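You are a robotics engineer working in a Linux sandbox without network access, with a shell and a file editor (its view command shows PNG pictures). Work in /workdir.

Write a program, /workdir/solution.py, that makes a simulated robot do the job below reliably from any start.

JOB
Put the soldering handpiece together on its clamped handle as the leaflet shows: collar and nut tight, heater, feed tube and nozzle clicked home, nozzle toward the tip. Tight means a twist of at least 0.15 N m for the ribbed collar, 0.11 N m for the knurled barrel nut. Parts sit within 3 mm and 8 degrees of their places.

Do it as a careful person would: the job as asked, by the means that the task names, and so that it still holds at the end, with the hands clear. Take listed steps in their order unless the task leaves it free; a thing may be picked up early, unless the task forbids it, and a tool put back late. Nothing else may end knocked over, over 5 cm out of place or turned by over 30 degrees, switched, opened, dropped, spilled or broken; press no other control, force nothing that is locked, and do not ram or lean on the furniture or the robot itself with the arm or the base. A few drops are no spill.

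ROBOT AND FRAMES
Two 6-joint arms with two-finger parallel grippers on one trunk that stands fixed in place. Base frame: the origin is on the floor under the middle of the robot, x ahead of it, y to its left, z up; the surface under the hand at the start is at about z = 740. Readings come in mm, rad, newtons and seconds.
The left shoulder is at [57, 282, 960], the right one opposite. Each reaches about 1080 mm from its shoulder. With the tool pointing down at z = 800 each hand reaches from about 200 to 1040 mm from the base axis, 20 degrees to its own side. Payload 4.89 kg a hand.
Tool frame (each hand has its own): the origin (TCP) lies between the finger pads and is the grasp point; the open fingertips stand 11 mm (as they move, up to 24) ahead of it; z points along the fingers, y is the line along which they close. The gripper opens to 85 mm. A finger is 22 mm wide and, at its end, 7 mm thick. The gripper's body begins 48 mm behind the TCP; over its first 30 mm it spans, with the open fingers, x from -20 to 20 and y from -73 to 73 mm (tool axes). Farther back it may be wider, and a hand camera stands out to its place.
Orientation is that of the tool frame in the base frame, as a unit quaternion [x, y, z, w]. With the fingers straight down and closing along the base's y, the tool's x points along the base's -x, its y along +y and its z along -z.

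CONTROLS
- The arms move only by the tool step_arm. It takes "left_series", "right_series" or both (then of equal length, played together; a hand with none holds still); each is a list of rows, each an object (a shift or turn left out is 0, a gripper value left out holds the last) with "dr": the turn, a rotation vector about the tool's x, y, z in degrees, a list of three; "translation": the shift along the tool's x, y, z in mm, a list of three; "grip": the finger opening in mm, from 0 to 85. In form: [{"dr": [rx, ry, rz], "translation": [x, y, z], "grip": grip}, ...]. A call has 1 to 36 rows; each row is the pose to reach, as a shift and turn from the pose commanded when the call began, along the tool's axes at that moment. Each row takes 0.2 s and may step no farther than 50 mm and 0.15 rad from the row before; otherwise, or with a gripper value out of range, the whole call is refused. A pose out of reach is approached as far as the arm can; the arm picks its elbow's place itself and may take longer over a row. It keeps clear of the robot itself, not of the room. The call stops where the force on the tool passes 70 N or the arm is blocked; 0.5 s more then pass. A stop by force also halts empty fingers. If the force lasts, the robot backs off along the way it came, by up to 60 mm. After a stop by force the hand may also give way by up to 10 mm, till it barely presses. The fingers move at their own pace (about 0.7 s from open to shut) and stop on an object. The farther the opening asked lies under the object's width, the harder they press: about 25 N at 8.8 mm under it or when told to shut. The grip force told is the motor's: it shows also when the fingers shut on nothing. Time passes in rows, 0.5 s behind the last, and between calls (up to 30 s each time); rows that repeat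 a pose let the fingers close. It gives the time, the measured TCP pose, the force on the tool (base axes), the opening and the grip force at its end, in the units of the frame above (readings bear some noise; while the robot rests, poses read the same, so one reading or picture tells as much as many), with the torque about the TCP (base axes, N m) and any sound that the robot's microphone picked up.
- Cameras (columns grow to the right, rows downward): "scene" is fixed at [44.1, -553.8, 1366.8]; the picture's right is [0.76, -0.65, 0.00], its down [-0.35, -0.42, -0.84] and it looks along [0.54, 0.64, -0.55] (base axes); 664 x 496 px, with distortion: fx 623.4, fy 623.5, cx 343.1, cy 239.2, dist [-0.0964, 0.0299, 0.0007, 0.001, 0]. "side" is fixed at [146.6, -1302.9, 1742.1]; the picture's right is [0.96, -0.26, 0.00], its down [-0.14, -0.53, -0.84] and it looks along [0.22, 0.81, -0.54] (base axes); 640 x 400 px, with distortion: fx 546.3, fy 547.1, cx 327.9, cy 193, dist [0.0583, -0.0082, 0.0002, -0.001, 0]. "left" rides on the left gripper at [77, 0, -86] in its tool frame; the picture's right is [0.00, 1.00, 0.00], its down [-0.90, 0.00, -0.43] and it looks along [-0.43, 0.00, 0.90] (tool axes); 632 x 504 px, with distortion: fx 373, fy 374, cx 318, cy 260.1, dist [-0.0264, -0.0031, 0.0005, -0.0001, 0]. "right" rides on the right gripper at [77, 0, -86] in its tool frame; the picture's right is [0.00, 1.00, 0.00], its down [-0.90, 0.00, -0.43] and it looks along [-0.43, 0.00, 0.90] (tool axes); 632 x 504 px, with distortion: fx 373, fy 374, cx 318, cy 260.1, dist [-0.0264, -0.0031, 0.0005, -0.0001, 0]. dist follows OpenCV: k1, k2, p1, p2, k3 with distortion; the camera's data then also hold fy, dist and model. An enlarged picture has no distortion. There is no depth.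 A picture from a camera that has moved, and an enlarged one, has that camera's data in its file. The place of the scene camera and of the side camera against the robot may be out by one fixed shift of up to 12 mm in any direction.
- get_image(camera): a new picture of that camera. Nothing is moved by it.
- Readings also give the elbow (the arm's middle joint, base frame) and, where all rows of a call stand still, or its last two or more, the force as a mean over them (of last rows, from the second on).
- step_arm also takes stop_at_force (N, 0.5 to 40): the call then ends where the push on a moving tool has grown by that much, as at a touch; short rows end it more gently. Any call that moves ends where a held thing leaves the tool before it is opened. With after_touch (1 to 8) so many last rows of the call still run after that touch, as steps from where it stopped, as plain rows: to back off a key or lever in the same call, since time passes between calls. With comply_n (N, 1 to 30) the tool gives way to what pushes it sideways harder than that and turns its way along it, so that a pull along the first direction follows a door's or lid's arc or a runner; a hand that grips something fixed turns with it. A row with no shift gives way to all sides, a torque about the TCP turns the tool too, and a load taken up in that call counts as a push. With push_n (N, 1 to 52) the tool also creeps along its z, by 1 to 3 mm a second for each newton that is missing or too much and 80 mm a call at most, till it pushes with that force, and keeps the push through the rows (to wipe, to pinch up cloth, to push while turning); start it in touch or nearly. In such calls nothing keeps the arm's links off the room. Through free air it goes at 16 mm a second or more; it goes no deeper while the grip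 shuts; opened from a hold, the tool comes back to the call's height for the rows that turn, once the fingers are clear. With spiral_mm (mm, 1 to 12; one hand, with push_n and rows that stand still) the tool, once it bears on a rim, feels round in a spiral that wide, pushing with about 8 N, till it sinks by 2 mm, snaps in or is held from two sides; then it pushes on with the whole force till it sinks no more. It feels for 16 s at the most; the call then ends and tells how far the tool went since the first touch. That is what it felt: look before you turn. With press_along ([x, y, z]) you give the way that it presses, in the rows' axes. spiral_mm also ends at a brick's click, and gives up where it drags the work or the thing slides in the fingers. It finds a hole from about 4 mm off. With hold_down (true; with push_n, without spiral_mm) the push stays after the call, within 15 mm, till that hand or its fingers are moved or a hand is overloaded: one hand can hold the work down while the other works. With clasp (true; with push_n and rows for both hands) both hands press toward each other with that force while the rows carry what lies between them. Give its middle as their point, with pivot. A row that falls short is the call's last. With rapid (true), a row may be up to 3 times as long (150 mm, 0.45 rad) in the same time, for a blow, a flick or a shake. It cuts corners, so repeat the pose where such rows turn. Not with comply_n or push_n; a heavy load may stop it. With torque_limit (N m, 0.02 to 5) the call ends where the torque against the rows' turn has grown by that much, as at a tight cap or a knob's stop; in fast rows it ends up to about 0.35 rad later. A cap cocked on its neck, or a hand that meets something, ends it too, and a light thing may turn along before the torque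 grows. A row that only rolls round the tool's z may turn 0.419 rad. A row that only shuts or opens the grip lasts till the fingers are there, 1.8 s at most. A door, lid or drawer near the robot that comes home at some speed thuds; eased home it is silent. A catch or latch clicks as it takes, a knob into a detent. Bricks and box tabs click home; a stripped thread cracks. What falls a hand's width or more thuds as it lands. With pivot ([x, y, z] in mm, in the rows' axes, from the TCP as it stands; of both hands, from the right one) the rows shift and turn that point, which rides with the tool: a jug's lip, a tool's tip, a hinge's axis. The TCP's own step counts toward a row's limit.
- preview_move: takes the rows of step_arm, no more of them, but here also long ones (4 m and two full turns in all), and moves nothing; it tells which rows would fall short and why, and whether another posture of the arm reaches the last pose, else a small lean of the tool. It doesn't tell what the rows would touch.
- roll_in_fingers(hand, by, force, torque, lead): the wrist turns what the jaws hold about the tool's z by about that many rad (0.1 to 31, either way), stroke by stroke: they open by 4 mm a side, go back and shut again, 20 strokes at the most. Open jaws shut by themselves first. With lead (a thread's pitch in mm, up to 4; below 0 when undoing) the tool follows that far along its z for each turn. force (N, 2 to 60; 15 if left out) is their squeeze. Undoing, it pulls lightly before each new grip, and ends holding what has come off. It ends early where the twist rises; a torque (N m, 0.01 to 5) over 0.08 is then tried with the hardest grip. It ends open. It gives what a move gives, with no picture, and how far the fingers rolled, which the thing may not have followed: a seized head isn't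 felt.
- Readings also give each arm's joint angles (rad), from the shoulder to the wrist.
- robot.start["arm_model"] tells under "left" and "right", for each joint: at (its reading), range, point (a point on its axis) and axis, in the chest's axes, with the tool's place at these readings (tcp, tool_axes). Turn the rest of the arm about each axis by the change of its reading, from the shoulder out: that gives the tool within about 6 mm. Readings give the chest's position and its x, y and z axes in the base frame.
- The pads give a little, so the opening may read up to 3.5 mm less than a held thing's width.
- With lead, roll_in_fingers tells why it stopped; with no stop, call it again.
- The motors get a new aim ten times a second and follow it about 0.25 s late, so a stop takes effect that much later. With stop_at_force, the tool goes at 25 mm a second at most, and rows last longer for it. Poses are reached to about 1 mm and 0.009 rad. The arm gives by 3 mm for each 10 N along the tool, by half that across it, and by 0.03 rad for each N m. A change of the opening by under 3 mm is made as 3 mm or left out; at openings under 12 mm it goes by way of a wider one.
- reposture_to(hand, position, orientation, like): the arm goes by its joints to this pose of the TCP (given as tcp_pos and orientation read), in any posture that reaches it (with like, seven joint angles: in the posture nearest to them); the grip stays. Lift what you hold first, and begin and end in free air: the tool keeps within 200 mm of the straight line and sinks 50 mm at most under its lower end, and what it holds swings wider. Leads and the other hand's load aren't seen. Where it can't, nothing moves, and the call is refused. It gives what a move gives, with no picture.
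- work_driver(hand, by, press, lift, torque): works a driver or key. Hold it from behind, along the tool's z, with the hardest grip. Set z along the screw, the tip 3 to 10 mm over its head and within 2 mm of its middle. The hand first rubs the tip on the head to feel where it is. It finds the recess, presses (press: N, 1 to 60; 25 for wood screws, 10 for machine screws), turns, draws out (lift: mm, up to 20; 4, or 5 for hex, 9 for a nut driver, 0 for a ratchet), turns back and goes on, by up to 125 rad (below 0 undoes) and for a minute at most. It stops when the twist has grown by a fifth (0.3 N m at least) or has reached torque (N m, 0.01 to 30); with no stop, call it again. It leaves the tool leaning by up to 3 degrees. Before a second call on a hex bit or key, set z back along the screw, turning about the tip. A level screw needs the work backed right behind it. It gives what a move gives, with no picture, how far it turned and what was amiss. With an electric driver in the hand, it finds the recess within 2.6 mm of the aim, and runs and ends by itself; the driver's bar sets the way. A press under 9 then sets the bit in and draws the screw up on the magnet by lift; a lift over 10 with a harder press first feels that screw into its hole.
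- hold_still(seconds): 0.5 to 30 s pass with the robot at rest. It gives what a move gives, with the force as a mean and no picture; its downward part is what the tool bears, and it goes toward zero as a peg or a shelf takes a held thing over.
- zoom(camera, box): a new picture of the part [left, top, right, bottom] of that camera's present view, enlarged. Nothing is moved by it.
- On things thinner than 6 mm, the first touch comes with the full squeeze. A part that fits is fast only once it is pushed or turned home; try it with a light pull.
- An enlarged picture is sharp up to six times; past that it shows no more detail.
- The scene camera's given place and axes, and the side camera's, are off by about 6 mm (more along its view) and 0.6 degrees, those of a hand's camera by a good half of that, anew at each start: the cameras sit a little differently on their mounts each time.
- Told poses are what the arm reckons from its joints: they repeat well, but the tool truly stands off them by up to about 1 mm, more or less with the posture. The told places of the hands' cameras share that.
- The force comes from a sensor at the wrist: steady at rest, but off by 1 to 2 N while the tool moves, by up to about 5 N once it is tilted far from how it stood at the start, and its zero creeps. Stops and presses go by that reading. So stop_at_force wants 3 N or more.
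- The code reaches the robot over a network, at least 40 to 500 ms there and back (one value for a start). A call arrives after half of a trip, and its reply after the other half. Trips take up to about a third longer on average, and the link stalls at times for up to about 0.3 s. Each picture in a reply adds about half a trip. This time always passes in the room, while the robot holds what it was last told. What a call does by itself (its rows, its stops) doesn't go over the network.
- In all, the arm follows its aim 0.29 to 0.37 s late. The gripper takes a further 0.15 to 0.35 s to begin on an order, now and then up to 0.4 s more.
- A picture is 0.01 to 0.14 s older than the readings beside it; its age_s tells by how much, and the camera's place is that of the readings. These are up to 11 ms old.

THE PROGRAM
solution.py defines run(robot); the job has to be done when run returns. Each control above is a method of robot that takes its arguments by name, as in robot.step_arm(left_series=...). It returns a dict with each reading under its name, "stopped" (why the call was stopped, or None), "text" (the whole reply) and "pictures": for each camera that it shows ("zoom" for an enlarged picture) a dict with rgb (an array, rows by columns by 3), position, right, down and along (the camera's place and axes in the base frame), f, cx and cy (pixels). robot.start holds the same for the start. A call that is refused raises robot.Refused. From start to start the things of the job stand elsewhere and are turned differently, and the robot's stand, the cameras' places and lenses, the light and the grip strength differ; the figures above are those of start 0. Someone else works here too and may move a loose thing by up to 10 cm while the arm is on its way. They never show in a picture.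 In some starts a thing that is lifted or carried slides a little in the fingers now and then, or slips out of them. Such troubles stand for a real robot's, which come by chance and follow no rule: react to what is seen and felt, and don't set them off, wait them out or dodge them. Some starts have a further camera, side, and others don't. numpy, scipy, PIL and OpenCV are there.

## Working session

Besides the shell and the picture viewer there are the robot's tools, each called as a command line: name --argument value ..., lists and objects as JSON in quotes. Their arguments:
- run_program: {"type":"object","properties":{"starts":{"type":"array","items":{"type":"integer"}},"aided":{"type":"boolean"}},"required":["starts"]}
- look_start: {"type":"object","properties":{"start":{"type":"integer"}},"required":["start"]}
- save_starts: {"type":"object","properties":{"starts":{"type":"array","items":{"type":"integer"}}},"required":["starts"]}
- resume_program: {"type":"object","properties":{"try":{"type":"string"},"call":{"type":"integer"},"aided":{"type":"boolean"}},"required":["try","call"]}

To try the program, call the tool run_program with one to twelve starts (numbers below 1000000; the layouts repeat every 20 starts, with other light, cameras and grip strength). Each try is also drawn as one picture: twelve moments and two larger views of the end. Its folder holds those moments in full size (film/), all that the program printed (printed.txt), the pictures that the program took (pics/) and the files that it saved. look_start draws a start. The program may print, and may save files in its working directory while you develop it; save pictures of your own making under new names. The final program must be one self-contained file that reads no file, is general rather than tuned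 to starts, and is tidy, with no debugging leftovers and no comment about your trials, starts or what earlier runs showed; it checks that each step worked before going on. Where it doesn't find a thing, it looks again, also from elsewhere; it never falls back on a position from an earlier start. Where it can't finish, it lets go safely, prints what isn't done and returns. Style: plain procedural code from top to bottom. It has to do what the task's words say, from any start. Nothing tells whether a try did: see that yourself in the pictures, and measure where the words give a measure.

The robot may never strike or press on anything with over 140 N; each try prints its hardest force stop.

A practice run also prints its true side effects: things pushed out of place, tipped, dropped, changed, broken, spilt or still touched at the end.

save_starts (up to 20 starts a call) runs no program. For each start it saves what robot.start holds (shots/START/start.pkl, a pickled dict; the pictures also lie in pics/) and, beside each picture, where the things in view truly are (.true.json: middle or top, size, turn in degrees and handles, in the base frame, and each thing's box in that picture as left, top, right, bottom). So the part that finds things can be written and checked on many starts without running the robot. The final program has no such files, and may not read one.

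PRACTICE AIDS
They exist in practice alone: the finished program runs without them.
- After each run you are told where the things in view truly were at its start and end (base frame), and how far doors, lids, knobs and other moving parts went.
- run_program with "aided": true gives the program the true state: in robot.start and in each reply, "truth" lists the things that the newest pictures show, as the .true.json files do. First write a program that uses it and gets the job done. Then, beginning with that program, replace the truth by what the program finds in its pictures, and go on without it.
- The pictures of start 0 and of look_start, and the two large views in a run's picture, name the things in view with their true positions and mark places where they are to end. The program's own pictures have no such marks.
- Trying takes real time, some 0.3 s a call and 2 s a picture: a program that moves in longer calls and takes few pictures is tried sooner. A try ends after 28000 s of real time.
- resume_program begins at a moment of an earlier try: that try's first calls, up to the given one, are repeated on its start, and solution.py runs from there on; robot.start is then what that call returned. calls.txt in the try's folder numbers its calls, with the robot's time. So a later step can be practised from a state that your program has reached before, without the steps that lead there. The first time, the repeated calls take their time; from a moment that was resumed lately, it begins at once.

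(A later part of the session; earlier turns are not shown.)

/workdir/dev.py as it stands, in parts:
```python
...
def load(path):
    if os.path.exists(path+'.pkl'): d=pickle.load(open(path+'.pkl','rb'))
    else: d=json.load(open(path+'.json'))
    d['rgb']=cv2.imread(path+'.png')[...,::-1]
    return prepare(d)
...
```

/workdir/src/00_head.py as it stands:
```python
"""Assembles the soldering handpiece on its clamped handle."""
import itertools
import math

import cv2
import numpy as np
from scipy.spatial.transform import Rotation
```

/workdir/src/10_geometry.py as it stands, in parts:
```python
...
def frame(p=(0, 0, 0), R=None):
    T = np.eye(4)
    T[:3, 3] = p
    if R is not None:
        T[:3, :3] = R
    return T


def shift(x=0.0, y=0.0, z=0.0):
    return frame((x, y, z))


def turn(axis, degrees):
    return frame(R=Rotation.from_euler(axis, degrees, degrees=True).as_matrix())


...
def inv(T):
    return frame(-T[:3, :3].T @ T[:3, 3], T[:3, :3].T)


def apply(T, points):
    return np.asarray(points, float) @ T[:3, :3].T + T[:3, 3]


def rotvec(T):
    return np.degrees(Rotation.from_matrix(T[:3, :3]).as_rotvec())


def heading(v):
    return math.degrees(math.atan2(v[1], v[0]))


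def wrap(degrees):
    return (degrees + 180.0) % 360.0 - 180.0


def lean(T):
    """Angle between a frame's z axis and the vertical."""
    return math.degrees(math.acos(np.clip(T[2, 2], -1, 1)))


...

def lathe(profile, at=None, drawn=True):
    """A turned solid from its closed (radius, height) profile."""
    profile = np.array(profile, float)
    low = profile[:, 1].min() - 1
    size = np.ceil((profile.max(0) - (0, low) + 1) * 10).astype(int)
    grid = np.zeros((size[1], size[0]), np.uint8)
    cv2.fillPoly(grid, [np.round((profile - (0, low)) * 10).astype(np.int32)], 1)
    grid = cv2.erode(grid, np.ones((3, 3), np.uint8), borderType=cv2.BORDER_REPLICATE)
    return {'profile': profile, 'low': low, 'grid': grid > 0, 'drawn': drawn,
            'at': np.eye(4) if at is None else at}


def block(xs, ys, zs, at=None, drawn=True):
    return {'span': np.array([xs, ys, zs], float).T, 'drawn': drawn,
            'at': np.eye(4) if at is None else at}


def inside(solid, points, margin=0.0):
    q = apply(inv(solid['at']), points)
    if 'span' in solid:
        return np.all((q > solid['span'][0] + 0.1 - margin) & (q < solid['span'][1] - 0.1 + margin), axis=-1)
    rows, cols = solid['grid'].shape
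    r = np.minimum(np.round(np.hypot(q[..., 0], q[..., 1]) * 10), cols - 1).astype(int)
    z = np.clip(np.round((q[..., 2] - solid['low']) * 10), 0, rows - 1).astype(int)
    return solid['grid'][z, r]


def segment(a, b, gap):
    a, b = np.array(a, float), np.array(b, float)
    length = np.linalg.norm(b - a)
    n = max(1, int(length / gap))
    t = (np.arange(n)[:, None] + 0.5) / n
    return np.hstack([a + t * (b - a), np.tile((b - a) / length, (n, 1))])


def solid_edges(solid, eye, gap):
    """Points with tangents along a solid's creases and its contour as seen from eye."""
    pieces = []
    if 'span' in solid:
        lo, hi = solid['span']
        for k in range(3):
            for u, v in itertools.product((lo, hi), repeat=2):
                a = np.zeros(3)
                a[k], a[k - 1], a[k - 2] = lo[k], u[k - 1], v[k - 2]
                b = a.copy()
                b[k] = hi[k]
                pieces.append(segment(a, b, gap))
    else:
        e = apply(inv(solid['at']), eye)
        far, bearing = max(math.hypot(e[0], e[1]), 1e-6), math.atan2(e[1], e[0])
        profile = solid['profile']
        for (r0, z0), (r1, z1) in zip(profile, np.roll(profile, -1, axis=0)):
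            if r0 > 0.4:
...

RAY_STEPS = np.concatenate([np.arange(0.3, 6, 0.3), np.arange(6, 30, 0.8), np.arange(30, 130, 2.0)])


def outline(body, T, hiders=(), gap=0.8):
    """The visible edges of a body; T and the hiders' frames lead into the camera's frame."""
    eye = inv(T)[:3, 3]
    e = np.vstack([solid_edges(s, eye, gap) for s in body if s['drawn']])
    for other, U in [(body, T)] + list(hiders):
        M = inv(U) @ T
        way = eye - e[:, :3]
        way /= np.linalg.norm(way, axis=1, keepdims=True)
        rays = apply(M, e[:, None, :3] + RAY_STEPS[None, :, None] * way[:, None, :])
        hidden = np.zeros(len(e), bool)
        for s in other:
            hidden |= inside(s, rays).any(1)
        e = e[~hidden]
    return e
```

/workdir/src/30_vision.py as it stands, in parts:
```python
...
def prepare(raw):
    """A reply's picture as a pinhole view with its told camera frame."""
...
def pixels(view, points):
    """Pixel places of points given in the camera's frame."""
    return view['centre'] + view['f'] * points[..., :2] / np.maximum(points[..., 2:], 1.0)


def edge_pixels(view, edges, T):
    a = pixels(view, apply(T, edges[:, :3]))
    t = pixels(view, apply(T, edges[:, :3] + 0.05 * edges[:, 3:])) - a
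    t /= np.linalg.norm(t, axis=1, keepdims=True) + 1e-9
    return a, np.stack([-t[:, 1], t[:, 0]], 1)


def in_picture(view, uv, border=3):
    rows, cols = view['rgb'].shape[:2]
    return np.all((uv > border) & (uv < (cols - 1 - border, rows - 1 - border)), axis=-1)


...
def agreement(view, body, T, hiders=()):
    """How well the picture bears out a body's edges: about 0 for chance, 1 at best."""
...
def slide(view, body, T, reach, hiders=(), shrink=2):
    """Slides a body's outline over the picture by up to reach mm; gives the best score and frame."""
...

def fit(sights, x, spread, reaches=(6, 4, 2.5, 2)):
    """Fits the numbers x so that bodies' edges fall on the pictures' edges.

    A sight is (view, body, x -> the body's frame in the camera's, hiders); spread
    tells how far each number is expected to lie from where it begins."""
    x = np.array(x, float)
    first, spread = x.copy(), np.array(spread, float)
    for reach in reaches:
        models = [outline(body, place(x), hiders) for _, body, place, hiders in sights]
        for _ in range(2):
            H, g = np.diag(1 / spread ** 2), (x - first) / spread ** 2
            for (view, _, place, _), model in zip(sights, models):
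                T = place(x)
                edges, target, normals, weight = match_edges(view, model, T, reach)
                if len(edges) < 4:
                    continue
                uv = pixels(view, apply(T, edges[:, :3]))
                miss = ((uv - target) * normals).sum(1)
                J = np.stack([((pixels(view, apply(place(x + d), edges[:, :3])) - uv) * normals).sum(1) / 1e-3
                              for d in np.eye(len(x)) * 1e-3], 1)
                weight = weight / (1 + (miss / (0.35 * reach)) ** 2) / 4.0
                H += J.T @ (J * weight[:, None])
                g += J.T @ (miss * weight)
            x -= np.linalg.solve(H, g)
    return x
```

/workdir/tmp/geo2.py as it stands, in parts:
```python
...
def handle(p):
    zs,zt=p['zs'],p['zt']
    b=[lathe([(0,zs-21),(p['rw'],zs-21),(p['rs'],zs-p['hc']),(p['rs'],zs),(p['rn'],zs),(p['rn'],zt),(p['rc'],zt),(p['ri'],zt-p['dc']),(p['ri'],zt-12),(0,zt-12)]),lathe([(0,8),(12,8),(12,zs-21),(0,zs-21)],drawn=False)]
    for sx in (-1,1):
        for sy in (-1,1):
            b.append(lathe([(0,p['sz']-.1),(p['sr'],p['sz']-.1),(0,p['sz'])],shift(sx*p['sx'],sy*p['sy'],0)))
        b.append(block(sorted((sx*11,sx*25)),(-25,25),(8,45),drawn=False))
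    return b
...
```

View /workdir/tmp/m.png

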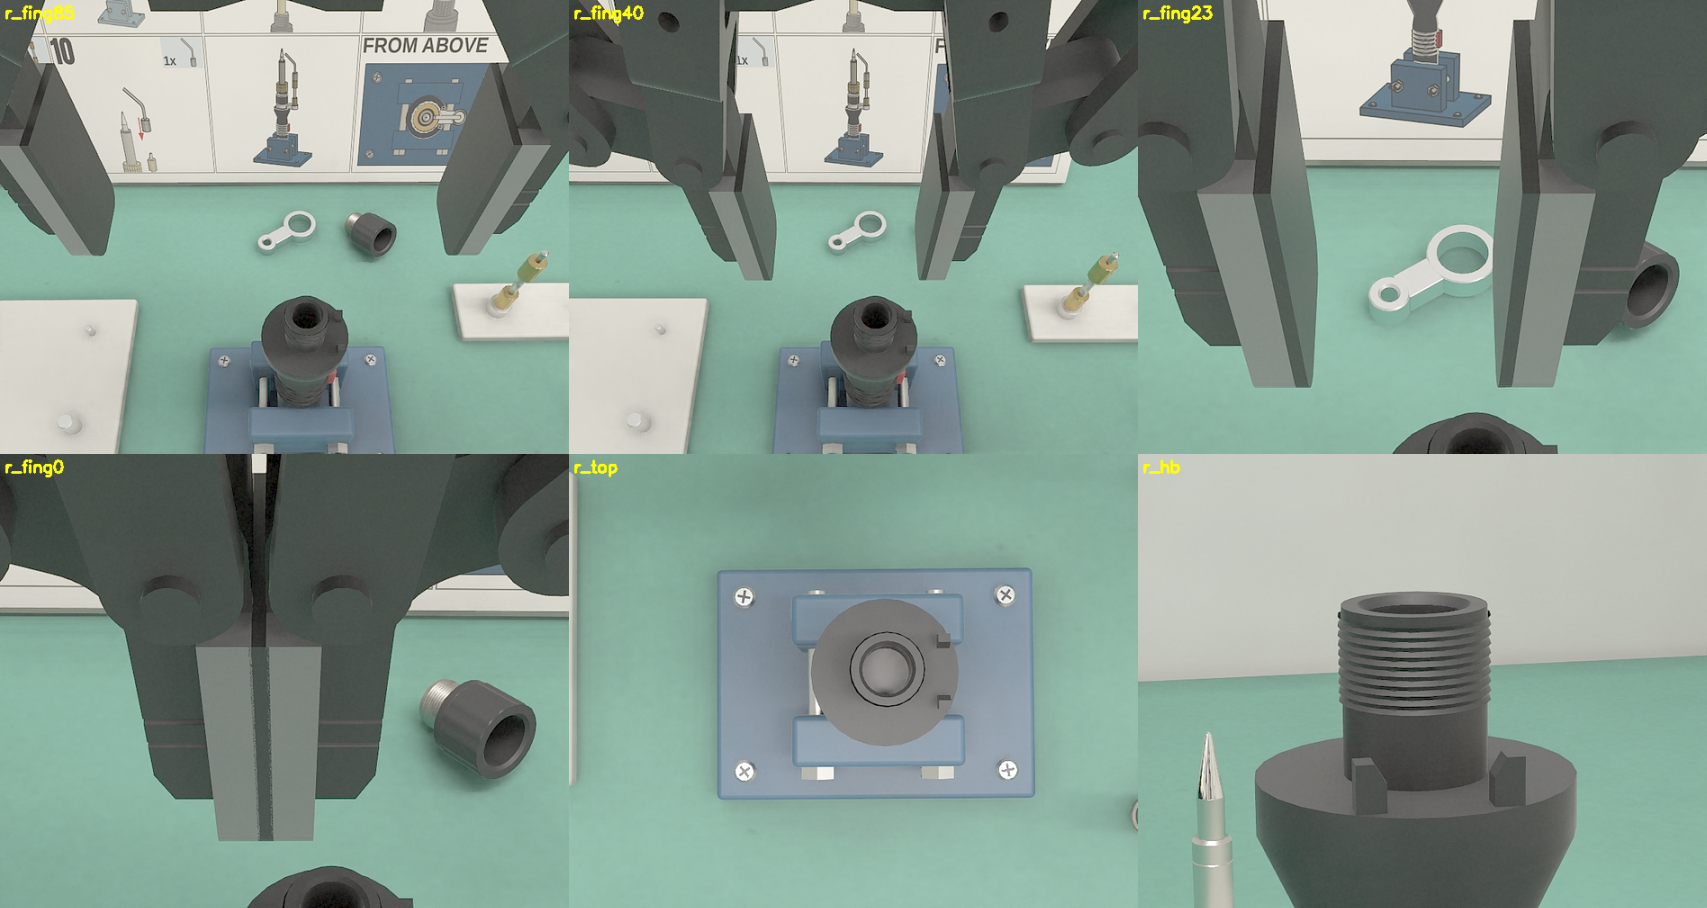

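```bash
cd /workdir && cat tmp/geo2.py tmp/geo3.py tmp/geo4.py | head -150; python - <<'E'
import pickle
d=pickle.load(open('runs/006_start13/r_top.pkl','rb')); print(d)
d=pickle.load(open('shots/3/start.pkl','rb')); print({k:v for k,v in d['pictures']['left'].items() if k!='rgb'})
E
```

```text
exec(open('dev_shape.py').read())
from scipy.optimize import least_squares
D='runs/006_start13/'
def handle(p):
    zs,zt=p['zs'],p['zt']
    b=[lathe([(0,zs-21),(p['rw'],zs-21),(p['rs'],zs-p['hc']),(p['rs'],zs),(p['rn'],zs),(p['rn'],zt),(p['rc'],zt),(p['ri'],zt-p['dc']),(p['ri'],zt-12),(0,zt-12)]),lathe([(0,8),(12,8),(12,zs-21),(0,zs-21)],drawn=False)]
    for sx in (-1,1):
        for sy in (-1,1):
            b.append(lathe([(0,p['sz']-.1),(p['sr'],p['sz']-.1),(0,p['sz'])],shift(sx*p['sx'],sy*p['sy'],0)))
        b.append(block(sorted((sx*11,sx*25)),(-25,25),(8,45),drawn=False))
    return b
P=dict(zs=(111,3),zt=(129.5,3),rw=(11,1),hc=(5,1),rs=(17,.5),rn=(7.7,.3),rc=(6.2,.3),ri=(5.3,.3),dc=(1,.3),sr=(3.3,.5),sz=(9,1),sx=(30,1),sy=(45,1))
p0={k:v[0] for k,v in P.items()}
res={}
for c in 'rl':
    names=[c+'_'+n for n in 'yaw0 yaw1 yaw2 yaw3 top obl ha hb hc htop'.split()]
    V=[load(D+n) for n in names]; obs=[]
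    for v in V:
        T=inv(v['told'])@shift(560,30,740); s,T2=slide(v,handle(p0),T,8); obs.append(T2); print(round(s,2),end=' ')
    pl=lambda v,x: inv(v['told']@nudge(x[:6]))@shift(560+x[6],30+x[7],740+x[8])
    sp=np.array([2,2,2,.25,.25,.25,2,2,1])
    def px(T): q=apply(T,[0,0,115]); return q[:2]/q[2]*200
    x=least_squares(lambda x:np.concatenate([(px(pl(v,x))-px(T))/.3 for v,T in zip(V,obs)]+[x/sp]),np.zeros(9)).x; print(x)
    Q=dict(P); Q.update({f'c{i}':(x[i],sp[i]) for i in range(9)}); Q['yaw']=(0,1)
    for k in range(len(V)):
        for a in 'xyz': Q[f'k{k}{a}']=(0,.1)
    mt=lambda k: lambda p: inv(shift(p[f'k{k}x'],p[f'k{k}y'],p[f'k{k}z'])@V[k]['told']@nudge([p[f'c{i}'] for i in range(6)]))@shift(560+p['c6'],30+p['c7'],740+p['c8'])@turn('z',p['yaw'])
    p=fit_shape([(V[k],handle,mt(k)) for k in range(len(V))],Q,gap=.7)
    res[c]=p
    if c=='r': sheet([draw(V[k],[(handle(p),mt(k)(p))],.5) for k in (1,4,5,6,7,9)])
pickle.dump(res,open('tmp/cal6.pkl','wb'))
exec(open('dev_shape.py').read())
import sys
D='runs/006_start13/'
res=pickle.load(open('tmp/cal6.pkl','rb'))
cal={c:nudge([res[c][f'c{i}'] for i in range(6)]) for c in 'rl'}
ims=[]
def go(c,names,mb,P,T0,free=(0,0,0)):
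    print('---',names)
    V=[load(D+n) for n in names]; p0={k:v[0] for k,v in P.items()}; Q=dict(P); C=[]
    for k,v in enumerate(V):
        T=inv(v['told']@cal[c])@T0; s,T2=slide(v,mb(p0),T,4,shrink=1); print(round(s,2),(T2-T)[:2,3],end=' '); C.append(T2)
        for a in 'xyz': Q[f'k{k}{a}']=(0,.5 if a!='z' else .2)
    for a,f in zip('abc',free): Q['r'+a]=(0,max(f,1e-3))
    mt=lambda k: lambda p: shift(p[f'k{k}x'],p[f'k{k}y'],p[f'k{k}z'])@C[k]@nudge([0,0,0,p['ra'],p['rb'],p['rc']])
    p=fit_shape([(V[k],mb,mt(k)) for k in range(len(V))],Q)
    for k in range(len(V)): ims.append(draw(V[k],[(mb(p),mt(k)(p))],.6))
def PP(s=.3,**k): return {a:(b,s) for a,b in k.items()}
w=sys.argv[1]
if w=='a':
  go('r',['spacer','spacer_top'],lambda p:[lathe([(p['ri'],0),(p['r'],0),(p['r'],p['h']-p['c']),(p['rt'],p['h']),(p['ri'],p['h'])])],PP(ri=2.8,r=4.5,h=15,c=.5,rt=4),shift(411.5,-28,741))
  go('r',['nut','nut_top'],lambda p:[lathe([(8.3,0),(p['r'],0),(p['r'],p['h']-p['c']),(p['rt'],p['h']),(p['ri'],p['h']),(p['ri'],p['h']-p['l']),(8.3,p['h']-p['l'])])],PP(ri=6.7,r=11.5,h=15,c=.5,rt=11.1,l=5),shift(550.5,-155,741))
  go('r',['barrel','barrel_top'],lambda p:[lathe([(5,0),(p['rf'],0),(p['rf'],p['hf']),(p['r'],p['hf']),(p['r'],p['h']-p['c']),(p['rt'],p['h']),(p['ri'],p['h']),(p['ri'],p['h']-p['l']),(5,p['h']-p['l'])])],PP(ri=3.55,r=6.4,h=50,c=.5,rt=5.8,l=3,rf=7.5,hf=1.2),shift(513.5,-67,741))
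  go('r',['bracket_top','bracket'],lambda p:[lathe([(p['ri'],0),(p['r'],0),(p['r'],p['h']-.4),(p['rt'],p['h']),(p['ri'],p['h'])]),lathe([(p['ei'],0),(p['e'],0),(p['e'],p['h']-.4),(p['et'],p['h']),(p['ec'],p['h']),(p['ei'],p['h']-p['ed'])],shift(p['L'])),block((10.4,23),(-p['w'],p['w']),(0,p['h']))],PP(ri=8.3,r=11.5,rt=11.1,h=8,ei=2.6,e=6.5,et=6.1,ec=3.4,ed=.9,L=28,w=4.5),shift(689.5,36,741)@turn('z',124)@shift(-11.5),(0,0,2))
  go('r',['collar_top','collar_in','collar_side'],lambda p:[lathe([(p['ri'],p['c']),(p['rc'],0),(p['rb'],0),(p['r'],.5),(p['r'],p['h1']),(p['r2'],p['h1']),(p['r2'],p['h2']-p['c2']),(p['r3'],p['h2']),(p['rs'],p['h2']),(p['rs'],p['h']),(3,p['h']),(3,20),(p['ri'],20)])],PP(.5,ri=8.2,c=1,rc=9.2,rb=12,r=12.4,h1=18,r2=12,h2=22,c2=1,r3=11,rs=7.8,h=32),shift(684.5,-20,754)@turn('z',34)@turn('y',110)@shift(0,0,-16),(3,3,0))
else:
  go('l',['heater','heater_top'],lambda p:[lathe([(0,0),(p['r'],0),(p['r'],p['h1']-.5),(p['rp'],p['h1']),(p['r2'],p['h1']),(p['r2'],p['h']-p['c']),(p['rt'],p['h']),(0,p['h'])]),lathe([(p['ci'],0),(p['co'],0),(p['co'],p['ch']-.5),(p['co']-.5,p['ch']),(p['cc'],p['ch']),(p['ci'],p['ch']-1)])],PP(.5,r=5,h1=18,rp=4.5,r2=2.5,h=78,c=.5,rt=2,ci=5.4,co=8.7,ch=9,cc=6.3),shift(610,240.7,749),(1,1,0))
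  go('l',['tip','tip_top'],lambda p:[lathe([(0,0),(p['r'],0),(p['r'],p['h1']),(p['r2'],p['h2']),(p['r2'],p['h3']),(p['rt'],p['h']),(0,p['h'])])],PP(.7,r=4.5,h1=31,h2=32,r2=3.2,h3=42,rt=.6,h=57),shift(550,240.7,749),(1,1,0))
  go('r',['tube','tube_top'],lambda p:[lathe([(0,0),(2.4,0),(2.4,7),(p['r'],7),(p['r'],p['h1']-.5),(p['r']-.5,p['h1']),(p['rm'],p['h1']),(p['rm'],p['h2']),(p['r'],p['h2']),(p['r'],p['h3']-.5),(p['r']-.5,p['h3']),(p['ru'],p['h3']),(p['ru'],p['h']-p['c']),(p['rt'],p['h']),(0,p['h'])]),lathe([(3,0),(p['co'],0),(p['co'],p['ch']-.5),(p['co']-.5,p['ch']),(3,p['ch'])])],PP(.7,r=5,h1=21,rm=2.3,h2=42,h3=56,ru=1.8,c=1,rt=1,h=64,co=6.8,ch=7),shift(625.5,-100,749),(1,1,0))
  go('r',['nozzle','nozzle_top','nozzle_obl'],lambda p:[lathe([(2,0),(p['r'],0),(p['r'],p['h1']-.5),(p['r']-.5,p['h1']),(p['rp'],p['h1']),(p['rp'],p['h2']),(0,p['h2']),(0,8),(2,8)]),lathe([(0,2),(p['rp'],2),(p['rp'],p['L']),(0,p['L'])],shift(0,0,p['h3'])@turn('y',-p['ang']))],dict(PP(.7,r=5,h1=14,rp=1.5,h2=28,h3=30,L=28),ang=(48,5)),shift(625.5,-160,749),(1,1,2))
sheet(ims,cols=4,scale=.75)
import sys; sys.argv=['','none']
src=open('tmp/geo3.py').read().split("w=sys.argv[1]")[0]; exec(src)
go('r',['collar_top','collar_in','collar_side'],lambda p:[lathe([(p['ri'],p['c']),(p['qc'],0),(p['qb'],0),(p['r'],.5),(p['r'],p['h1']),(p['r2'],p['h1']),(p['r2'],p['h2']-p['c2']),(p['r3'],p['h2']),(p['rs'],p['h2']),(p['rs'],p['h']),(p['qi'],p['h']),(p['qi'],22),(p['qm'],22),(p['qm'],p['d']),(p['ri'],p['d'])])],PP(.5,ri=8.1,c=1,qc=9.1,qb=12,r=12.3,h1=18,r2=11.9,h2=22,c2=1,r3=11,rs=7.8,h=32,qi=3,qm=5.4,d=12),shift(684.5,-20,754)@turn('z',35)@turn('y',110)@shift(0,0,-16),(3,3,0))
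go('l',['plate'],lambda p:[block((-p['a'],p['a']),(-p['b'],p['b']),(0,8)),lathe([(0,8),(9,8),(9,18),(0,18)],shift(p['hx'],p['hy'])),lathe([(0,8),(4.5,8),(4.5,40),(0,40)],shift(-p['hx'],p['hy'])),lathe([(0,8),(p['r1'],8),(p['r1'],p['z1']),(0,p['z1'])],shift(p['hx'],p['py'])),lathe([(0,8),(p['r2'],8),(p['r2'],p['z2']),(0,p['z2'])],shift(-p['hx'],p['py']))],PP(2,a=53,b=64,hx=30,hy=45,py=-40,r1=2.2,z1=16,r2=4,z2=22),shift(580,195,741),(0,0,1))
go('r',['stand2'],lambda p:[block((-p['a'],p['a']),(-p['b'],p['b']),(0,8)),lathe([(0,8),(7,8),(7,16),(0,16)],shift(0,p['y1'])),lathe([(0,8),(5,8),(5,22),(0,22)],shift(0,p['y2']))],PP(2,a=20,b=54,y1=30,y2=-30),shift(625,-130,741),(0,0,1))
MOUNT=frame((77,0,-86),np.array([[0,1,0],[-.903,0,-.4296],[-.4296,0,.903]]).T)
for c,w,n in (('r',22.9,'23'),('r',85.3,'85'),('r',0,'0')):
    v=load(D+c+'_fing'+n); T=inv(MOUNT@cal[c]); zt=24 if w<30 else 11
    ims.append(draw(v,[([block((-11,11),sorted((s*w/2,s*(w/2+7))),(zt-37.5,zt)) for s in (-1,1)],T)],.4))
sheet(ims,cols=4,scale=.75)
{'position': array([ 551.7,   38.2, 1059.8]), 'right': array([0.006 , 1.    , 0.0068]), 'down': array([ 0.9993, -0.0062,  0.0378]), 'along': array([ 0.0378,  0.0065, -0.9993]), 'f': 1002.7, 'cx': 315.7, 'cy': 257.1, 'age_s': 0.046}
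{'position': array([ 563.4,  491.3, 1202.4]), 'right': array([-9.0e-04,  1.0e+00, -2.1e-03]), 'down': array([0.9022, 0.0017, 0.4313]), 'along': array([ 0.4313, -0.0015, -0.9022]), 'f': 373.0, 'cx': 318.0, 'cy': 260.1, 'fy': 374.0, 'dist': array([-0.0264, -0.0031,  0.0005, -0.0001,  0.    ]), 'model': 'radial', 'age_s': 0.112}
```

```bash
cd /workdir && python - <<'E'
s=open('src/10_geometry.py').read()
a=s.index('def lathe'); b=s.index('def segment')
s=s[:a]+'''def block(xs, ys, zs, at=None, drawn=True):
    return {'span': np.sort(np.array([xs, ys, zs], float)).T, 'drawn': drawn,
            'at': np.eye(4) if at is None else at}


def lathe(profile, at=None, drawn=True):
    """A turned solid from its closed (radius, height) profile."""
    profile = np.array(profile, float)
    radius, top, low = *profile.max(0), profile[:, 1].min()
    grid = np.zeros((int((top - low + 2) * 10), int((radius + 1) * 10)), np.uint8)
    cv2.fillPoly(grid, [np.round((profile - (0, low - 1)) * 10).astype(np.int32)], 1)
    grid = cv2.erode(grid, np.ones((3, 3), np.uint8), borderType=cv2.BORDER_REPLICATE)
    return dict(block((-radius, radius), (-radius, radius), (low, top), at, drawn), profile=profile, grid=grid > 0)


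def surface(body, gap):
    """Points all over a body's faces."""
    pieces = []
    for solid in body:
        if 'profile' in solid:
            ring = np.vstack([np.linspace(a, b, int(np.linalg.norm(b - a) / gap) + 2)
                              for a, b in zip(solid['profile'], np.roll(solid['profile'], -1, axis=0))])
            a = np.linspace(0, 2 * np.pi, int(2 * np.pi * ring[:, 0].max() / gap) + 4, endpoint=False)
            points = np.stack(np.broadcast_arrays(ring[:, :1] * np.cos(a), ring[:, :1] * np.sin(a), ring[:, 1:]), -1)
        else:
            ticks = [np.linspace(lo, hi, int((hi - lo) / gap) + 2) for lo, hi in solid['span'].T]
            points = np.vstack([np.stack(np.meshgrid(*ticks[:k], solid['span'][:, k], *ticks[k + 1:]), -1).reshape(-1, 3)
                                for k in range(3)])
        pieces.append(apply(solid['at'], points.reshape(-1, 3)))
    return np.vstack(pieces)


def hides(solid, points, eye):
    """Which of the points the solid covers as seen from eye."""
    M = inv(solid['at'])
    p = apply(M, points)
    way = apply(M, eye) - p
    way = way / np.linalg.norm(way, axis=1, keepdims=True) + 1e-9
    a, b = (solid['span'][0] + 0.1 - p) / way, (solid['span'][1] - 0.1 - p) / way
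    near, far = np.maximum(np.minimum(a, b).max(1), 0.3), np.maximum(a, b).min(1)
    hit = near < far
    if 'grid' in solid and hit.any():
        t = near[hit, None] + (far - near)[hit, None] * np.linspace(0, 1, 48) ** 1.5
        q = p[hit, None] + t[..., None] * way[hit, None]
        r = np.minimum(np.round(np.hypot(q[..., 0], q[..., 1]) * 10), solid['grid'].shape[1] - 1).astype(int)
        z = np.round((q[..., 2] - solid['span'][0, 2] + 1) * 10).astype(int)
        hit[hit] = solid['grid'][z, r].any(1)
    return hit


'''+s[b:]
s=s.replace("    if 'span' in solid:\n        lo, hi = solid['span']\n        for k","    if 'profile' not in solid:\n        lo, hi = solid['span']\n        for k")
s=s[:s.index('RAY_STEPS')]+'''def outline(body, T, hiders=(), gap=0.8):
    """The visible edges of a body; T and the hiders' frames lead into the camera's frame."""
    e = np.vstack([solid_edges(s, inv(T)[:3, 3], gap) for s in body if s['drawn']])
    for other, U in [(body, T)] + list(hiders):
        for solid in other:
            e = e[~hides(solid, apply(inv(U) @ T, e[:, :3]), inv(U)[:3, 3])]
    return e
'''
open('src/10_geometry.py','w').write(s)
E
cat > src/20_parts.py <<'E'


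# ---------------------------------------------------------------- the kit
# Parts have their origin at the middle of their lower end, z up as they sit on the handle.
# The handle's origin is on the table, with the lugs toward -y.

SHOULDER, NECK_TOP, EYE, PLATE = 112.0, 130.0, 28.0, 8.0

HANDLE = ([lathe([(0, 91), (10, 91), (17, 106), (17, SHOULDER), (7.6, SHOULDER), (7.6, NECK_TOP), (6, NECK_TOP),
                  (5.2, 129), (5.2, 118), (0, 118)]),
           lathe([(0, PLATE), (12, PLATE), (12, 91), (0, 91)], drawn=False)]
          + [block((5 * s, 8 * s), (-15.5, -12.5), (SHOULDER, 117)) for s in (-1, 1)])
CLAMP = ([block((-39, 39), (-54, 54), (0, PLATE))]
         + [block((11 * s, 25 * s), (-25, 25), (PLATE, 45)) for s in (-1, 1)]
         + [block((-31, 28), (-22, 22), (20, 36), drawn=False)]
         + [lathe([(0, PLATE), (3, PLATE), (3, 9.5), (0, 10)], shift(x, y)) for x in (-30, 30) for y in (-45, 45)])

BODIES = {
    'heater': [lathe([(0, 0), (4.5, 0), (5, 0.5), (5, 19.5), (4.5, 20), (2.5, 20), (2.5, 77.5), (2, 78), (0, 78)])],
    'bracket': [lathe([(8.3, 0), (11.5, 0), (11.5, 7.4), (11.1, 7.8), (8.3, 7.8)]),
                lathe([(2.7, 0), (6.5, 0), (6.5, 7.4), (6.1, 7.8), (3.5, 7.8), (2.7, 7)], shift(EYE)),
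                block((10.4, 23), (-4.6, 4.6), (0, 7.8))],
    'collar': [lathe([(8.3, 1), (9.3, 0), (11.8, 0), (12.3, 0.5), (12.3, 17.8), (11.8, 18), (11.6, 20), (10.9, 20.6),
                      (7.8, 20.6), (7.8, 31.2), (3, 31.2), (3, 22), (5.5, 22), (5.5, 12), (8.3, 12)])],
    'spacer': [lathe([(2.8, 0), (4.5, 0), (4.5, 14.5), (4.07, 15), (2.8, 15)])],
    'tip': [lathe([(2.7, 0), (4.5, 0), (4.5, 31.4), (3.1, 32), (3.1, 41.6), (0.6, 56.5), (0, 56.5), (0, 31), (2.7, 31)])],
    'barrel': [lathe([(4.8, 0), (7.6, 0), (7.6, 1.25), (6.35, 1.25), (6.35, 49), (5.76, 49.5), (3.5, 49.5),
                      (3.5, 46.5), (4.8, 46.5)])],
    'nut': [lathe([(8.3, 0), (11.4, 0), (11.4, 14.4), (11.06, 14.8), (6.7, 14.8), (6.7, 9.6), (8.3, 9.6)])],
    'tube': [lathe([(0, 0), (2.4, 0), (2.4, 8), (5.1, 8), (5.1, 21.3), (4.6, 21.8), (2.4, 21.8), (2.4, 41.7), (5.1, 41.7),
                    (5.1, 55.1), (4.6, 55.6), (1.8, 55.6), (1.8, 62.6), (1, 63.6), (0, 63.6)])],
    'nozzle': [lathe([(2, 0), (5.1, 0), (5.1, 13.1), (4.6, 13.6), (1.58, 13.6), (1.58, 28), (0, 28), (0, 8), (2, 8)]),
               lathe([(0, 2), (1.58, 2), (1.58, 27), (0, 27)], shift(z=29.5) @ turn('y', 50.8))],
}

# seat: the part's place on the handle; hold: the stretch that the fingers may take and its width;
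# onto: the part that it slips over or into, and that part's mouth; rests: its tilts when it lies loose.
PARTS = {
    'heater': dict(seat=shift(z=118), hold=(22, 46, 5), onto=('handle', (0, 0, NECK_TOP)), clicks=True, rests=(0, 90)),
    'bracket': dict(seat=shift(z=SHOULDER) @ turn('z', -90), hold=(0, 7.6, 23), onto=('handle', (0, 0, NECK_TOP)),
                    keyed=True, rests=(0,)),
    'collar': dict(seat=shift(z=120), hold=(0.5, 17.5, 24.8), onto=('heater', (0, 0, 78)), twist=0.15, thread=10,
                   rests=(110, 0, 90)),
    'spacer': dict(seat=shift(z=151), hold=(3, 14.5, 9), onto=('heater', (0, 0, 78)), rests=(0, 90)),
    'tip': dict(seat=shift(z=166), hold=(16, 31, 9), onto=('heater', (0, 0, 78)), rests=(0, 90)),
    'barrel': dict(seat=shift(z=151), hold=(22, 44, 12.7), onto=('tip', (0, 0, 56.5)), rests=(0, 89, 180)),
    'nut': dict(seat=shift(z=142.6), hold=(3, 14.4, 23), onto=('barrel', (0, 0, 49.5)), twist=0.11, thread=8,
                rests=(0, 90, 180)),
    'tube': dict(seat=shift(0, -EYE, SHOULDER), hold=(42, 55, 10.2), onto=('bracket', (EYE, 0, 7.8)), clicks=True,
                 rests=(0, 90)),
    'nozzle': dict(seat=shift(0, -EYE, 168) @ turn('z', 90), hold=(2, 13, 10.2), onto=('tube', (0, 0, 63.6)),
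                   clicks=True, keyed=True, rests=(0, 90)),
}
BODIES['handle'] = HANDLE


# ---------------------------------------------------------------- the gripper

DOWN = turn('y', 180)
PALM = -48.0


def fingertip(opening):
    """How far the fingertips stand ahead of the TCP."""
    return math.sqrt(57.1 ** 2 - (opening / 2 - 4.9) ** 2) - 32.7


@functools.cache
def gripper(opening):
    y, tip = opening / 2, fingertip(opening)
    body = []
    for s in (-1, 1):
        body += [block((-11, 11), (s * y, s * (y + 7.5)), (tip - 37.5, tip)),
                 block((-8, 8), (s * (y + 7), s * (y + 15)), (tip - 40, tip - 3)),
                 block((-20, 20), (s * (y + 1), s * (y + 32)), (-62, tip - 38))]
    return body + [block((-21, 21), (-max(66, y + 32), max(66, y + 32)), (-95, PALM)),
                   block((-40, 40), (-42, 42), (-150, -78)),
                   block((40, 100), (-26, 26), (-125, -68)),
                   block((-73, -40), (-32, 32), (-120, -82))]


@functools.cache
def gripper_skin(opening):
    body = gripper(opening)
    return np.vstack([surface(body[0:2] + body[3:5], 2.5), surface(body[2:3] + body[5:], 5)])
E
sed -i 's/^import itertools/import functools\nimport itertools/' src/00_head.py
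cat > src/40_motion.py <<'E'


# ---------------------------------------------------------------- moving and looking

HANDS = ('left', 'right')
job = {}


class Trouble(Exception):
    """A step that did not work out."""


def other(hand):
    return 'left' if hand == 'right' else 'right'


def act(control, **arguments):
    reply = getattr(job['robot'], control)(**arguments)
    if 'left_tcp_pos' in reply:
        job['read'] = reply
    trace(control, arguments, reply)  #D
    return reply


def tool(hand):
    return frame(job['read'][hand + '_tcp_pos'], Rotation.from_quat(job['read'][hand + '_orientation']).as_matrix())


def opening(hand):
    return job['read'][hand + '_gripper_width']


def stance(p, yaw, pitch=0.0):
    """A tool frame; its camera looks along yaw, and pitch lifts the fingers that way."""
    return frame(p) @ turn('z', yaw) @ turn('y', -pitch) @ DOWN


def take_stock(robot):
    """Notes each arm's measures and each hand camera's lens and mount."""
    job.update(robot=robot, read=robot.start, aim={}, arm={}, lens={}, mount={}, trim={})
    chest = frame(robot.start['chest position'], np.array(robot.start['chest axes']).T)
    for hand in HANDS:
        model, picture = robot.start['arm_model'][hand], robot.start['pictures'][hand]
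        point, across = apply(chest, model['point']), chest[:3, :3] @ model['axis'][1]
        flat = point - np.outer((point - point[0]) @ across, across)
        job['arm'][hand] = {'base': point[0], 'offset': (point[5] - point[0]) @ across,
                            'upper': np.linalg.norm(flat[3] - flat[1]), 'fore': np.linalg.norm(flat[4] - flat[3]),
                            'wrist': np.linalg.norm(point[6] - point[5]) and np.linalg.norm(point[5] - point[4])}
        job['aim'][hand] = tool(hand)
        job['mount'][hand] = inv(tool(hand)) @ prepare(picture)['told']
        job['trim'][hand] = np.eye(4)
        job['lens'][hand] = {'f': picture['f'], 'centre': np.array([picture['cx'], picture['cy']]),
                             'size': np.array(picture['rgb'].shape[1::-1])}


def arm_heading(hand, T):
    """The direction of the upright plane in which the arm lies when its tool is at T."""
    arm = job['arm'][hand]
    wrist = (apply(T, (0, 0, -WRIST[0])) - arm['base'])[:2]
    return heading(wrist) - math.degrees(math.asin(np.clip(arm['offset'] / np.linalg.norm(wrist), -1, 1)))


def between(hand, A, B, pace):
    """Poses from A to B, turning the way that keeps the last joint within its range."""
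    ends = []
    for T in (A, B):
        yaw, pitch, roll = Rotation.from_matrix((T @ DOWN)[:3, :3]).as_euler('ZYX', degrees=True)
        ahead = arm_heading(hand, T)
        ends.append(np.array([*T[:3, 3], ahead + wrap(yaw - ahead), pitch, roll]))
    way = ends[1] - ends[0]
    n = max(1, math.ceil(np.linalg.norm(way[:3]) / pace), math.ceil(np.linalg.norm(way[3:]) / 6.5))
    return [frame(e[:3], Rotation.from_euler('ZYX', e[3:], degrees=True).as_matrix()) @ DOWN
            for e in np.linspace(ends[0], ends[1], n + 1)[1:]]


def resume_aim(hand):
    """Takes up the arm's own pose as the one commanded, after a call that ended elsewhere."""
    now, aim = tool(hand), job['aim'][hand]
    job['aim'][hand] = frame(now[:3, 3], aim[:3, :3]) if np.linalg.norm(rotvec(inv(aim) @ now)) < 0.8 else now


def play(hand, poses, grip=None, **options):
    """Sends poses as rows; gives the last reply."""
    for k in range(0, len(poses), 36):
        steps = [inv(job['aim'][hand]) @ T for T in poses[k:k + 36]]
        rows = [{'translation': D[:3, 3].tolist(), 'dr': rotvec(D).tolist()} for D in steps]
        if grip is not None:
            rows[0]['grip'] = float(np.clip(grip, 0, 85))
        reply = act('step_arm', **{hand + '_series': rows}, **options)
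        job['aim'][hand] = poses[k:k + 36][-1]
        if reply['stopped']:
            resume_aim(hand)
            break
    return reply


def move(hand, *targets, grip=None, pace=35.0):
    """Moves through free air by way of the targets and makes sure that the tool arrives."""
    for _ in range(3):
        poses = [job['aim'][hand]]
        for T in targets:
            poses += between(hand, poses[-1], T, pace)
        reply = play(hand, poses[1:], grip)
        if reply['stopped']:
            raise Trouble(f'the {hand} arm was stopped: {reply["stopped"]}')
        miss = inv(targets[-1]) @ tool(hand)
        if np.linalg.norm(miss[:3, 3]) < 1.8 and np.linalg.norm(rotvec(miss)) < 1.0:
            return
        resume_aim(hand)
        targets = targets[-1:]
    raise Trouble(f'the {hand} arm does not reach its aim')


def at_height(T, z):
    return shift(z=z - T[2, 3]) @ T


def travel(hand, T, grip=None, below=0.0):
    """Goes to T over the top of everything; below is how far a held part hangs under the fingers."""
    now = job['aim'][hand]
    z = job['table'] + 275 + below
    move(hand, at_height(now, max(z, now[2, 3])), at_height(T, max(z, T[2, 3])), T, grip=grip)


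def feel(hand, way, force, pace=2.0):
    """Shifts the tool by way till it meets that force; tells whether it did."""
    now = job['aim'][hand]
    return bool(play(hand, between(hand, now, frame(way) @ now, pace), stop_at_force=force)['stopped'])


def set_fingers(hand, width):
    play(hand, [job['aim'][hand]], grip=width)
    return opening(hand)


def park(hand):
    side = 1 if hand == 'left' else -1
    T = stance((400, 330 * side, job['table'] + 350), 0)
    if np.linalg.norm(job['aim'][hand][:3, 3] - T[:3, 3]) > 10:
        travel(hand, T)


def camera(hand, T=None):
    return (tool(hand) if T is None else T) @ job['mount'][hand] @ job['trim'][hand]


def look(hand, point=None, size=0.0):
    """A hand camera's view, or its part that is size mm high round a point."""
    if point is None:
        view = prepare(act('get_image', camera=hand)['pictures'][hand])
    else:
        lens, q = job['lens'][hand], apply(inv(camera(hand)), point)
        half = lens['size'] / 2 * np.clip(size * lens['f'] / max(q[2], 1) / lens['size'][1], 1 / 7, 1)
        middle = np.clip(pixels(lens, q), half, lens['size'] - half)
        box = [*(middle - half).tolist(), *(middle + half).tolist()]
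        view = prepare(act('zoom', camera=hand, box=box)['pictures']['zoom'])
    view.update(hand=hand, eye=view['told'] @ job['trim'][hand], tool=view['told'] @ inv(job['mount'][hand]),
                fingers=gripper(round(opening(hand))))
    keep(view)  #D
    return view
E
python - <<'E'
import pickle,numpy as np
for s in (0,3,7):
  d=pickle.load(open(f'/workdir/shots/{s}/start.pkl','rb'))
  for h in ('left','right'):
    m=d['arm_model'][h]; p=np.array(m['point']); ax=np.array(m['axis']); tcp=np.array(m['tcp']); 
    print(h,(p[5]-p[0])@ax[1], (p[6]-p[5])@ax[5], (tcp-p[5])@np.array(m['tool_axes'])[2], (tcp-p[5])@np.array(m['tool_axes'])[:,2], p[0])
E
```

```text
left -133.98899000000003 99.99872000000006 242.03044 242.36908 [ 60. 420.   0.]
right 134.02686 -99.98067999999999 242.08319999999998 242.10299999999995 [  60. -420.    0.]
left -133.96954999999997 100.03329999999994 242.07553000000001 242.26273 [ 60. 420.   0.]
right 134.01467 -99.94845 242.0447 241.97102 [  60. -420.    0.]
left -133.95602 99.99465999999997 242.06568999999996 241.90712999999997 [ 60. 420.   0.]
right 134.00526 -99.94866999999994 242.09712000000002 242.09712000000002 [  60. -420.    0.]
```

```bash
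cd /workdir && python - <<'E'
s=open('src/40_motion.py').read()
s=s.replace("""'wrist': np.linalg.norm(point[6] - point[5]) and np.linalg.norm(point[5] - point[4])}""","""'wrist': abs(np.subtract(model['point'][6], model['point'][5]) @ model['axis'][5]),
                            'hand': np.linalg.norm(np.subtract(model['tcp'], model['point'][5]))}""")
s=s.replace("(0, 0, -WRIST[0])","(0, 0, -arm['hand'])")
open('src/40_motion.py','w').write(s)
s=open('src/30_vision.py').read()
s='\n\n'+s.lstrip()+'''

def locate(sights, x, spread, reach):
    """Slides each sight's body into place, then fits x to them all; gives x and each sight's agreement."""
    x, spread, marks = np.array(x, float), np.array(spread, float), []
    for view, body, place, hiders in sights:
        T = place(x)
        edges = outline(body, T, hiders)
        edges = edges[in_picture(view, pixels(view, apply(T, edges[:, :3])))]
        score, found = slide(view, body, T, reach, hiders)
        if len(edges) and score > 0.2:
            middle = edges[:, :3].mean(0)
            marks.append((place, middle, apply(found, middle)))

    def misses(y):
        seen = [(apply(place(y), middle), found) for place, middle, found in marks]
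        return np.concatenate([(y - x) / spread] + [(p[:2] - q[:2] * p[2] / q[2]) / 0.3 for p, q in seen])

    y = fit(sights, least_squares(misses, x, loss='soft_l1', f_scale=3).x, spread, prior=x)
    return y, [agreement(view, body, place(y), hiders) for view, body, place, hiders in sights]
'''
s=s.replace("def fit(sights, x, spread, reaches=(6, 4, 2.5, 2)):","def fit(sights, x, spread, prior=None, reaches=(6, 4, 2.5, 2)):")
s=s.replace("tells how far each number is expected to lie from where it begins.","tells how far each number is expected to lie from its prior, by default where it begins.")
s=s.replace("first, spread = x.copy(), np.array(spread, float)","first, spread = np.array(x if prior is None else prior), np.array(spread, float)")
open('src/30_vision.py','w').write(s)
s=open('src/00_head.py').read()
s=s.replace("from scipy.spatial","from scipy.optimize import least_squares\nfrom scipy.spatial")
open('src/00_head.py','w').write(s.rstrip()+'\n')
s=open('src/10_geometry.py').read()
open('src/10_geometry.py','w').write('\n\n'+s.lstrip())
E
cat > src/50_planning.py <<'E'


# ---------------------------------------------------------------- room to move, and grasps

MAP_CORNER, MAP_SIZE = np.array([200, -600]), np.array([900, 1200])
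# Room kept round the gripper, extra opening of the fingers, and what it costs to make do with that.
CLEARANCES = ((10, 14, 0.0), (5, 11, 0.4), (3, 8, 1.2), (2, 5, 3.0))
LINK_ROOM = 62


def cells(points):
    return tuple(np.clip(np.round(points[:, :2] - MAP_CORNER).astype(int), 0, MAP_SIZE - 1).T)


@functools.cache
def skin(name):
    return surface(HANDLE + CLAMP if name == 'handle' else BODIES[name], 0.8)


def relief(without=None):
    """Height maps of the bench, one cell to a mm, with everything grown sideways by each margin."""
    top = job['ground'].copy()
    for name, T in job['things'].items():
        if name != without:
            points = apply(T, skin(name))
            np.maximum.at(top, cells(points), points[:, 2])
    return {m: cv2.dilate(top, np.ones((2 * m + 1,) * 2, np.uint8)) for m in [c[0] for c in CLEARANCES] + [LINK_ROOM]}


def clearance(maps, T, width):
    """The cost and the finger opening for letting the gripper straight down to T, or None."""
    for margin, extra, cost in CLEARANCES:
        wide = max(13, round(width + extra))
        points = apply(T, gripper_skin(wide))
        if np.all(points[:, 2] > maps[margin][cells(points)] + 1.2):
            return cost, wide
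    return None


def links(hand, T):
    """Balls (x, y, z, radius) along the hand and arm with the tool at T, and what that posture costs; or None."""
    arm, z = job['arm'][hand], T[:3, 2]
    ahead = math.radians(arm_heading(hand, T))
    out, across = np.array([math.cos(ahead), math.sin(ahead), 0]), np.array([-math.sin(ahead), math.cos(ahead), 0])
    if abs(z @ across) > 0.9:
        return None
    pivot = np.cross(z, across) / np.linalg.norm(np.cross(z, across))
    wrist = apply(T, (0, 0, -arm['hand']))
    knuckle = wrist - arm['wrist'] * pivot
    end = knuckle - arm['offset'] * across
    span = np.linalg.norm(end - arm['base'])
    roll = abs(math.degrees(math.atan2(pivot @ T[:3, 1], -pivot @ T[:3, 0])))
    if roll > 160 or not 170 < span < arm['upper'] + arm['fore'] - 30 or (end - arm['base']) @ out < 60:
        return None
    rise = (math.asin((end - arm['base'])[2] / span)
            + math.acos((arm['upper'] ** 2 + span ** 2 - arm['fore'] ** 2) / (2 * arm['upper'] * span)))
    elbow = arm['base'] + arm['upper'] * (math.cos(rise) * out + (0, 0, math.sin(rise)))
    points = np.vstack([apply(T, [(0, 0, 0), (0, 0, -50), (0, 0, -105), (77, 0, -95), (0, 0, -180)]),
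                        wrist, knuckle, np.linspace(knuckle, end, 3)[1:], np.linspace(end, elbow, 6)[1:]])
    radii = [35, 70, 70, 35, 50] + [58] * (len(points) - 5)
    return np.column_stack([points, radii]), (roll / 130) ** 2 + max(0, span - 600) / 150


def posture(maps, hand, T, beside=None):
    """What it costs the arm to hold its tool at T, clear of the bench and of the other hand's pose; or None."""
    found = links(hand, T)
    if found is None or links(hand, at_height(T, max(T[2, 3], job['table'] + 330))) is None:
        return None
    balls, cost = found
    arm = balls[4:]
    if np.any(arm[:, 2] - arm[:, 3] < maps[LINK_ROOM][cells(arm)] + 10) or np.abs(arm[:, 1]).max() > 490:
        return None
    if arm[:, 0].max() > job['things']['handle'][0, 3] + 260:
        return None
    theirs = beside is not None and links(other(hand), beside)
    if theirs:
        apart = np.linalg.norm(balls[:, None, :3] - theirs[0][:, :3], axis=2) - balls[:, 3:] - theirs[0][:, 3]
        if apart.min() < 15:
            return None
    return cost


@functools.cache
def grasps(name, spin, pitch):
    """Ways to hold a part with the tool turned so against it: (cost, the tool's frame in the part's)."""
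    low, high, width = PARTS[name]['hold']
    tip, found = fingertip(width), []
    axis = np.outer(np.arange(low, high, 0.5), (0, 0, 1))
    for aside, depth in itertools.product((0, -5, 5), np.arange(1.0, 20, 1.0)):
        G = stance((0, 0, (low + high) / 2), spin, pitch) @ shift(-aside, 0, depth - tip)
        q = apply(inv(G), axis)
        held = q[(np.abs(q[:, 0]) < 9.5) & (q[:, 2] < tip) & (q[:, 2] > tip - 30)]
        p = apply(inv(G), skin(name)[::5])
        if len(held) < 8 or any(np.all((p > s['span'][0] - (1.5, -0.4, 1.5)) & (p < s['span'][1] + (1.5, -0.4, 1.5)),
                                       axis=1).any() for s in gripper(width)):
            continue
        lowest = apply(G, [(-11, 0, tip), (11, 0, tip)])[:, 2].min()
        found.append(((max(0, min(12, high - low) - len(held) / 2) / 4) ** 2 + (held[:, 0].mean() / 8) ** 2
                      + ((tip - held[:, 2].mean() - 8) / 12) ** 2 + max(0, 3 - lowest) / 6, G))
    return sorted(found, key=lambda g: g[0])


def slant(T):
    return 180 - lean(T)


def plan(name, at, goals, maps):
    """The best way to carry a part from at to one of the goals, or None."""
    width = PARTS[name]['hold'][2]
    keyed = PARTS[name].get('keyed')
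    level = 0.0 if lean(at) < 10 or lean(at) > 170 else -math.degrees(math.atan2(at[2, 1], -at[2, 0]))
    picks = []
    for spin, pitch in itertools.product(range(-180, 180, 15), range(-160, 170, 10)):
        facing = at @ stance((0, 0, 0), spin - level, pitch)
        if abs(facing[2, 1]) > 0.12 or slant(facing) > 56:
            continue
        turned = turn('z', spin - level)
        for cost, G in grasps(name, round(spin - level) if keyed else 0, pitch):
            G = G if keyed else turned @ G
            picks.append((cost + (slant(facing) / 35) ** 2 + (pitch / 70) ** 2, G))
    best = None
    for cost, G in sorted(picks, key=lambda p: p[0]):
        if best and cost > best['cost'] - 0.3:
            break
        fits = clearance(maps, at @ G, width)
        for hand in HANDS if fits else ():
            taking = posture(maps, hand, at @ G)
            for goal in goals if taking is not None else ():
                total = cost + fits[0] + taking
                setting = posture(maps, hand, goal @ G) if slant(goal @ G) < 76 else None
                if setting is None or best and total + setting >= best['cost']:
                    continue
                room = clearance(maps, goal @ G, width)
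                if room and (not best or total + setting + room[0] / 4 < best['cost']):
                    best = dict(cost=total + setting + room[0] / 4, hand=hand, grasp=G, goal=goal,
                                open_to_take=fits[1], open_to_leave=room[1])
    return best
E
cat > src/05_debug.py <<'E'
import pickle, time  #D
np.set_printoptions(precision=2, suppress=True, linewidth=170)  #D
DBG = {'n': 0, 'calls': 0}  #D
def trace(control, arguments, reply):  #D
    DBG['calls'] += 1  #D
    if control in ('zoom', 'get_image'): return  #D
    extra = [l for l in reply['text'].split('\n') if not l.startswith(('left_', 'right_', 'chest', 'time_s'))]  #D
    a = {k: (len(v) if k.endswith('series') else v) for k, v in arguments.items()}  #D
    h = arguments.get('hand') or ('left' if 'left_series' in arguments else 'right')  #D
    if extra or len(a) > 1: print('   #%d t=%.0f' % (DBG['calls'], reply.get('time_s', 0)), control, a, reply.get(h + '_tcp_pos'), 'F', reply.get(h + '_contact_force'), 'w', reply.get(h + '_gripper_width'), '|', ' '.join(extra)[:500])  #D
def keep(view):  #D
    view['n'] = DBG['calls']  #D
    pickle.dump({k: v for k, v in view.items() if k in ('eye', 'tool', 'told', 'f', 'centre', 'hand')}, open('v%03d.pkl' % view['n'], 'wb'))  #D
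def show(tag, view, items=()):  #D
    im = (255 * (view['rgb'][..., ::-1] / 255.) ** .7).astype(np.uint8).copy()  #D
    for k, (body, T, hid) in enumerate(items):  #D
        uv, _ = edge_pixels(view, outline(body, T, hid, 1.0), T)  #D
        for u in uv[in_picture(view, uv)]: cv2.circle(im, tuple(np.round(u * 16).astype(int)), 13, [(0, 0, 255), (255, 0, 255), (0, 255, 255), (255, 255, 0)][k % 4], -1, cv2.LINE_AA, 4)  #D
    cv2.imwrite('d%03d_%s.jpg' % (view['n'], tag), im)  #D
def show_sights(tag, sights, x):  #D
    for n in {s[0]['n'] for s in sights}:  #D
        mine = [s for s in sights if s[0]['n'] == n]  #D
        show(tag, mine[0][0], [(b, p(x), h) for _, b, p, h in mine])  #D
def snap(tag):  #D
    pickle.dump({k: v for k, v in job.items() if k not in ('robot', 'read', 'ground', 'views')}, open('s%03d_%s.pkl' % (DBG['calls'], tag), 'wb'))  #D
    print('== snap', tag, 'call', DBG['calls'], 't', job['read']['time_s'], 'cpu %.0f' % time.process_time())  #D
E
cat > build.py <<'E'
import glob,sys,re
final='final' in sys.argv
extra=[a for a in sys.argv[1:] if a.endswith('.py')]
files=sorted(glob.glob('/workdir/src/[0-8]*.py'))+(extra or sorted(glob.glob('/workdir/src/9*.py')))
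out=''
for f in files:
    out+=open(f).read()
if final: out=''.join(l for l in out.splitlines(True) if not l.rstrip().endswith('#D'))
open('/workdir/solution.py','w').write(out)
compile(out,'solution.py','exec'); print(len(out.splitlines()),'lines')
E
cat runs/006_start13/calls.txt | head -20
```

```text
1 2.2 s step_arm
2 5.1 s step_arm
3 5.2 s zoom
4 8.1 s step_arm
5 8.2 s zoom
6 11.2 s step_arm
7 11.2 s zoom
8 14.2 s step_arm
9 14.2 s zoom
10 19.4 s step_arm
11 20.3 s step_arm
12 21.4 s hold_still
13 21.4 s zoom
14 23.1 s step_arm
15 24.2 s hold_still
16 24.2 s zoom
17 25.8 s step_arm
18 26.9 s hold_still
19 26.9 s zoom
20 28.5 s step_arm
```

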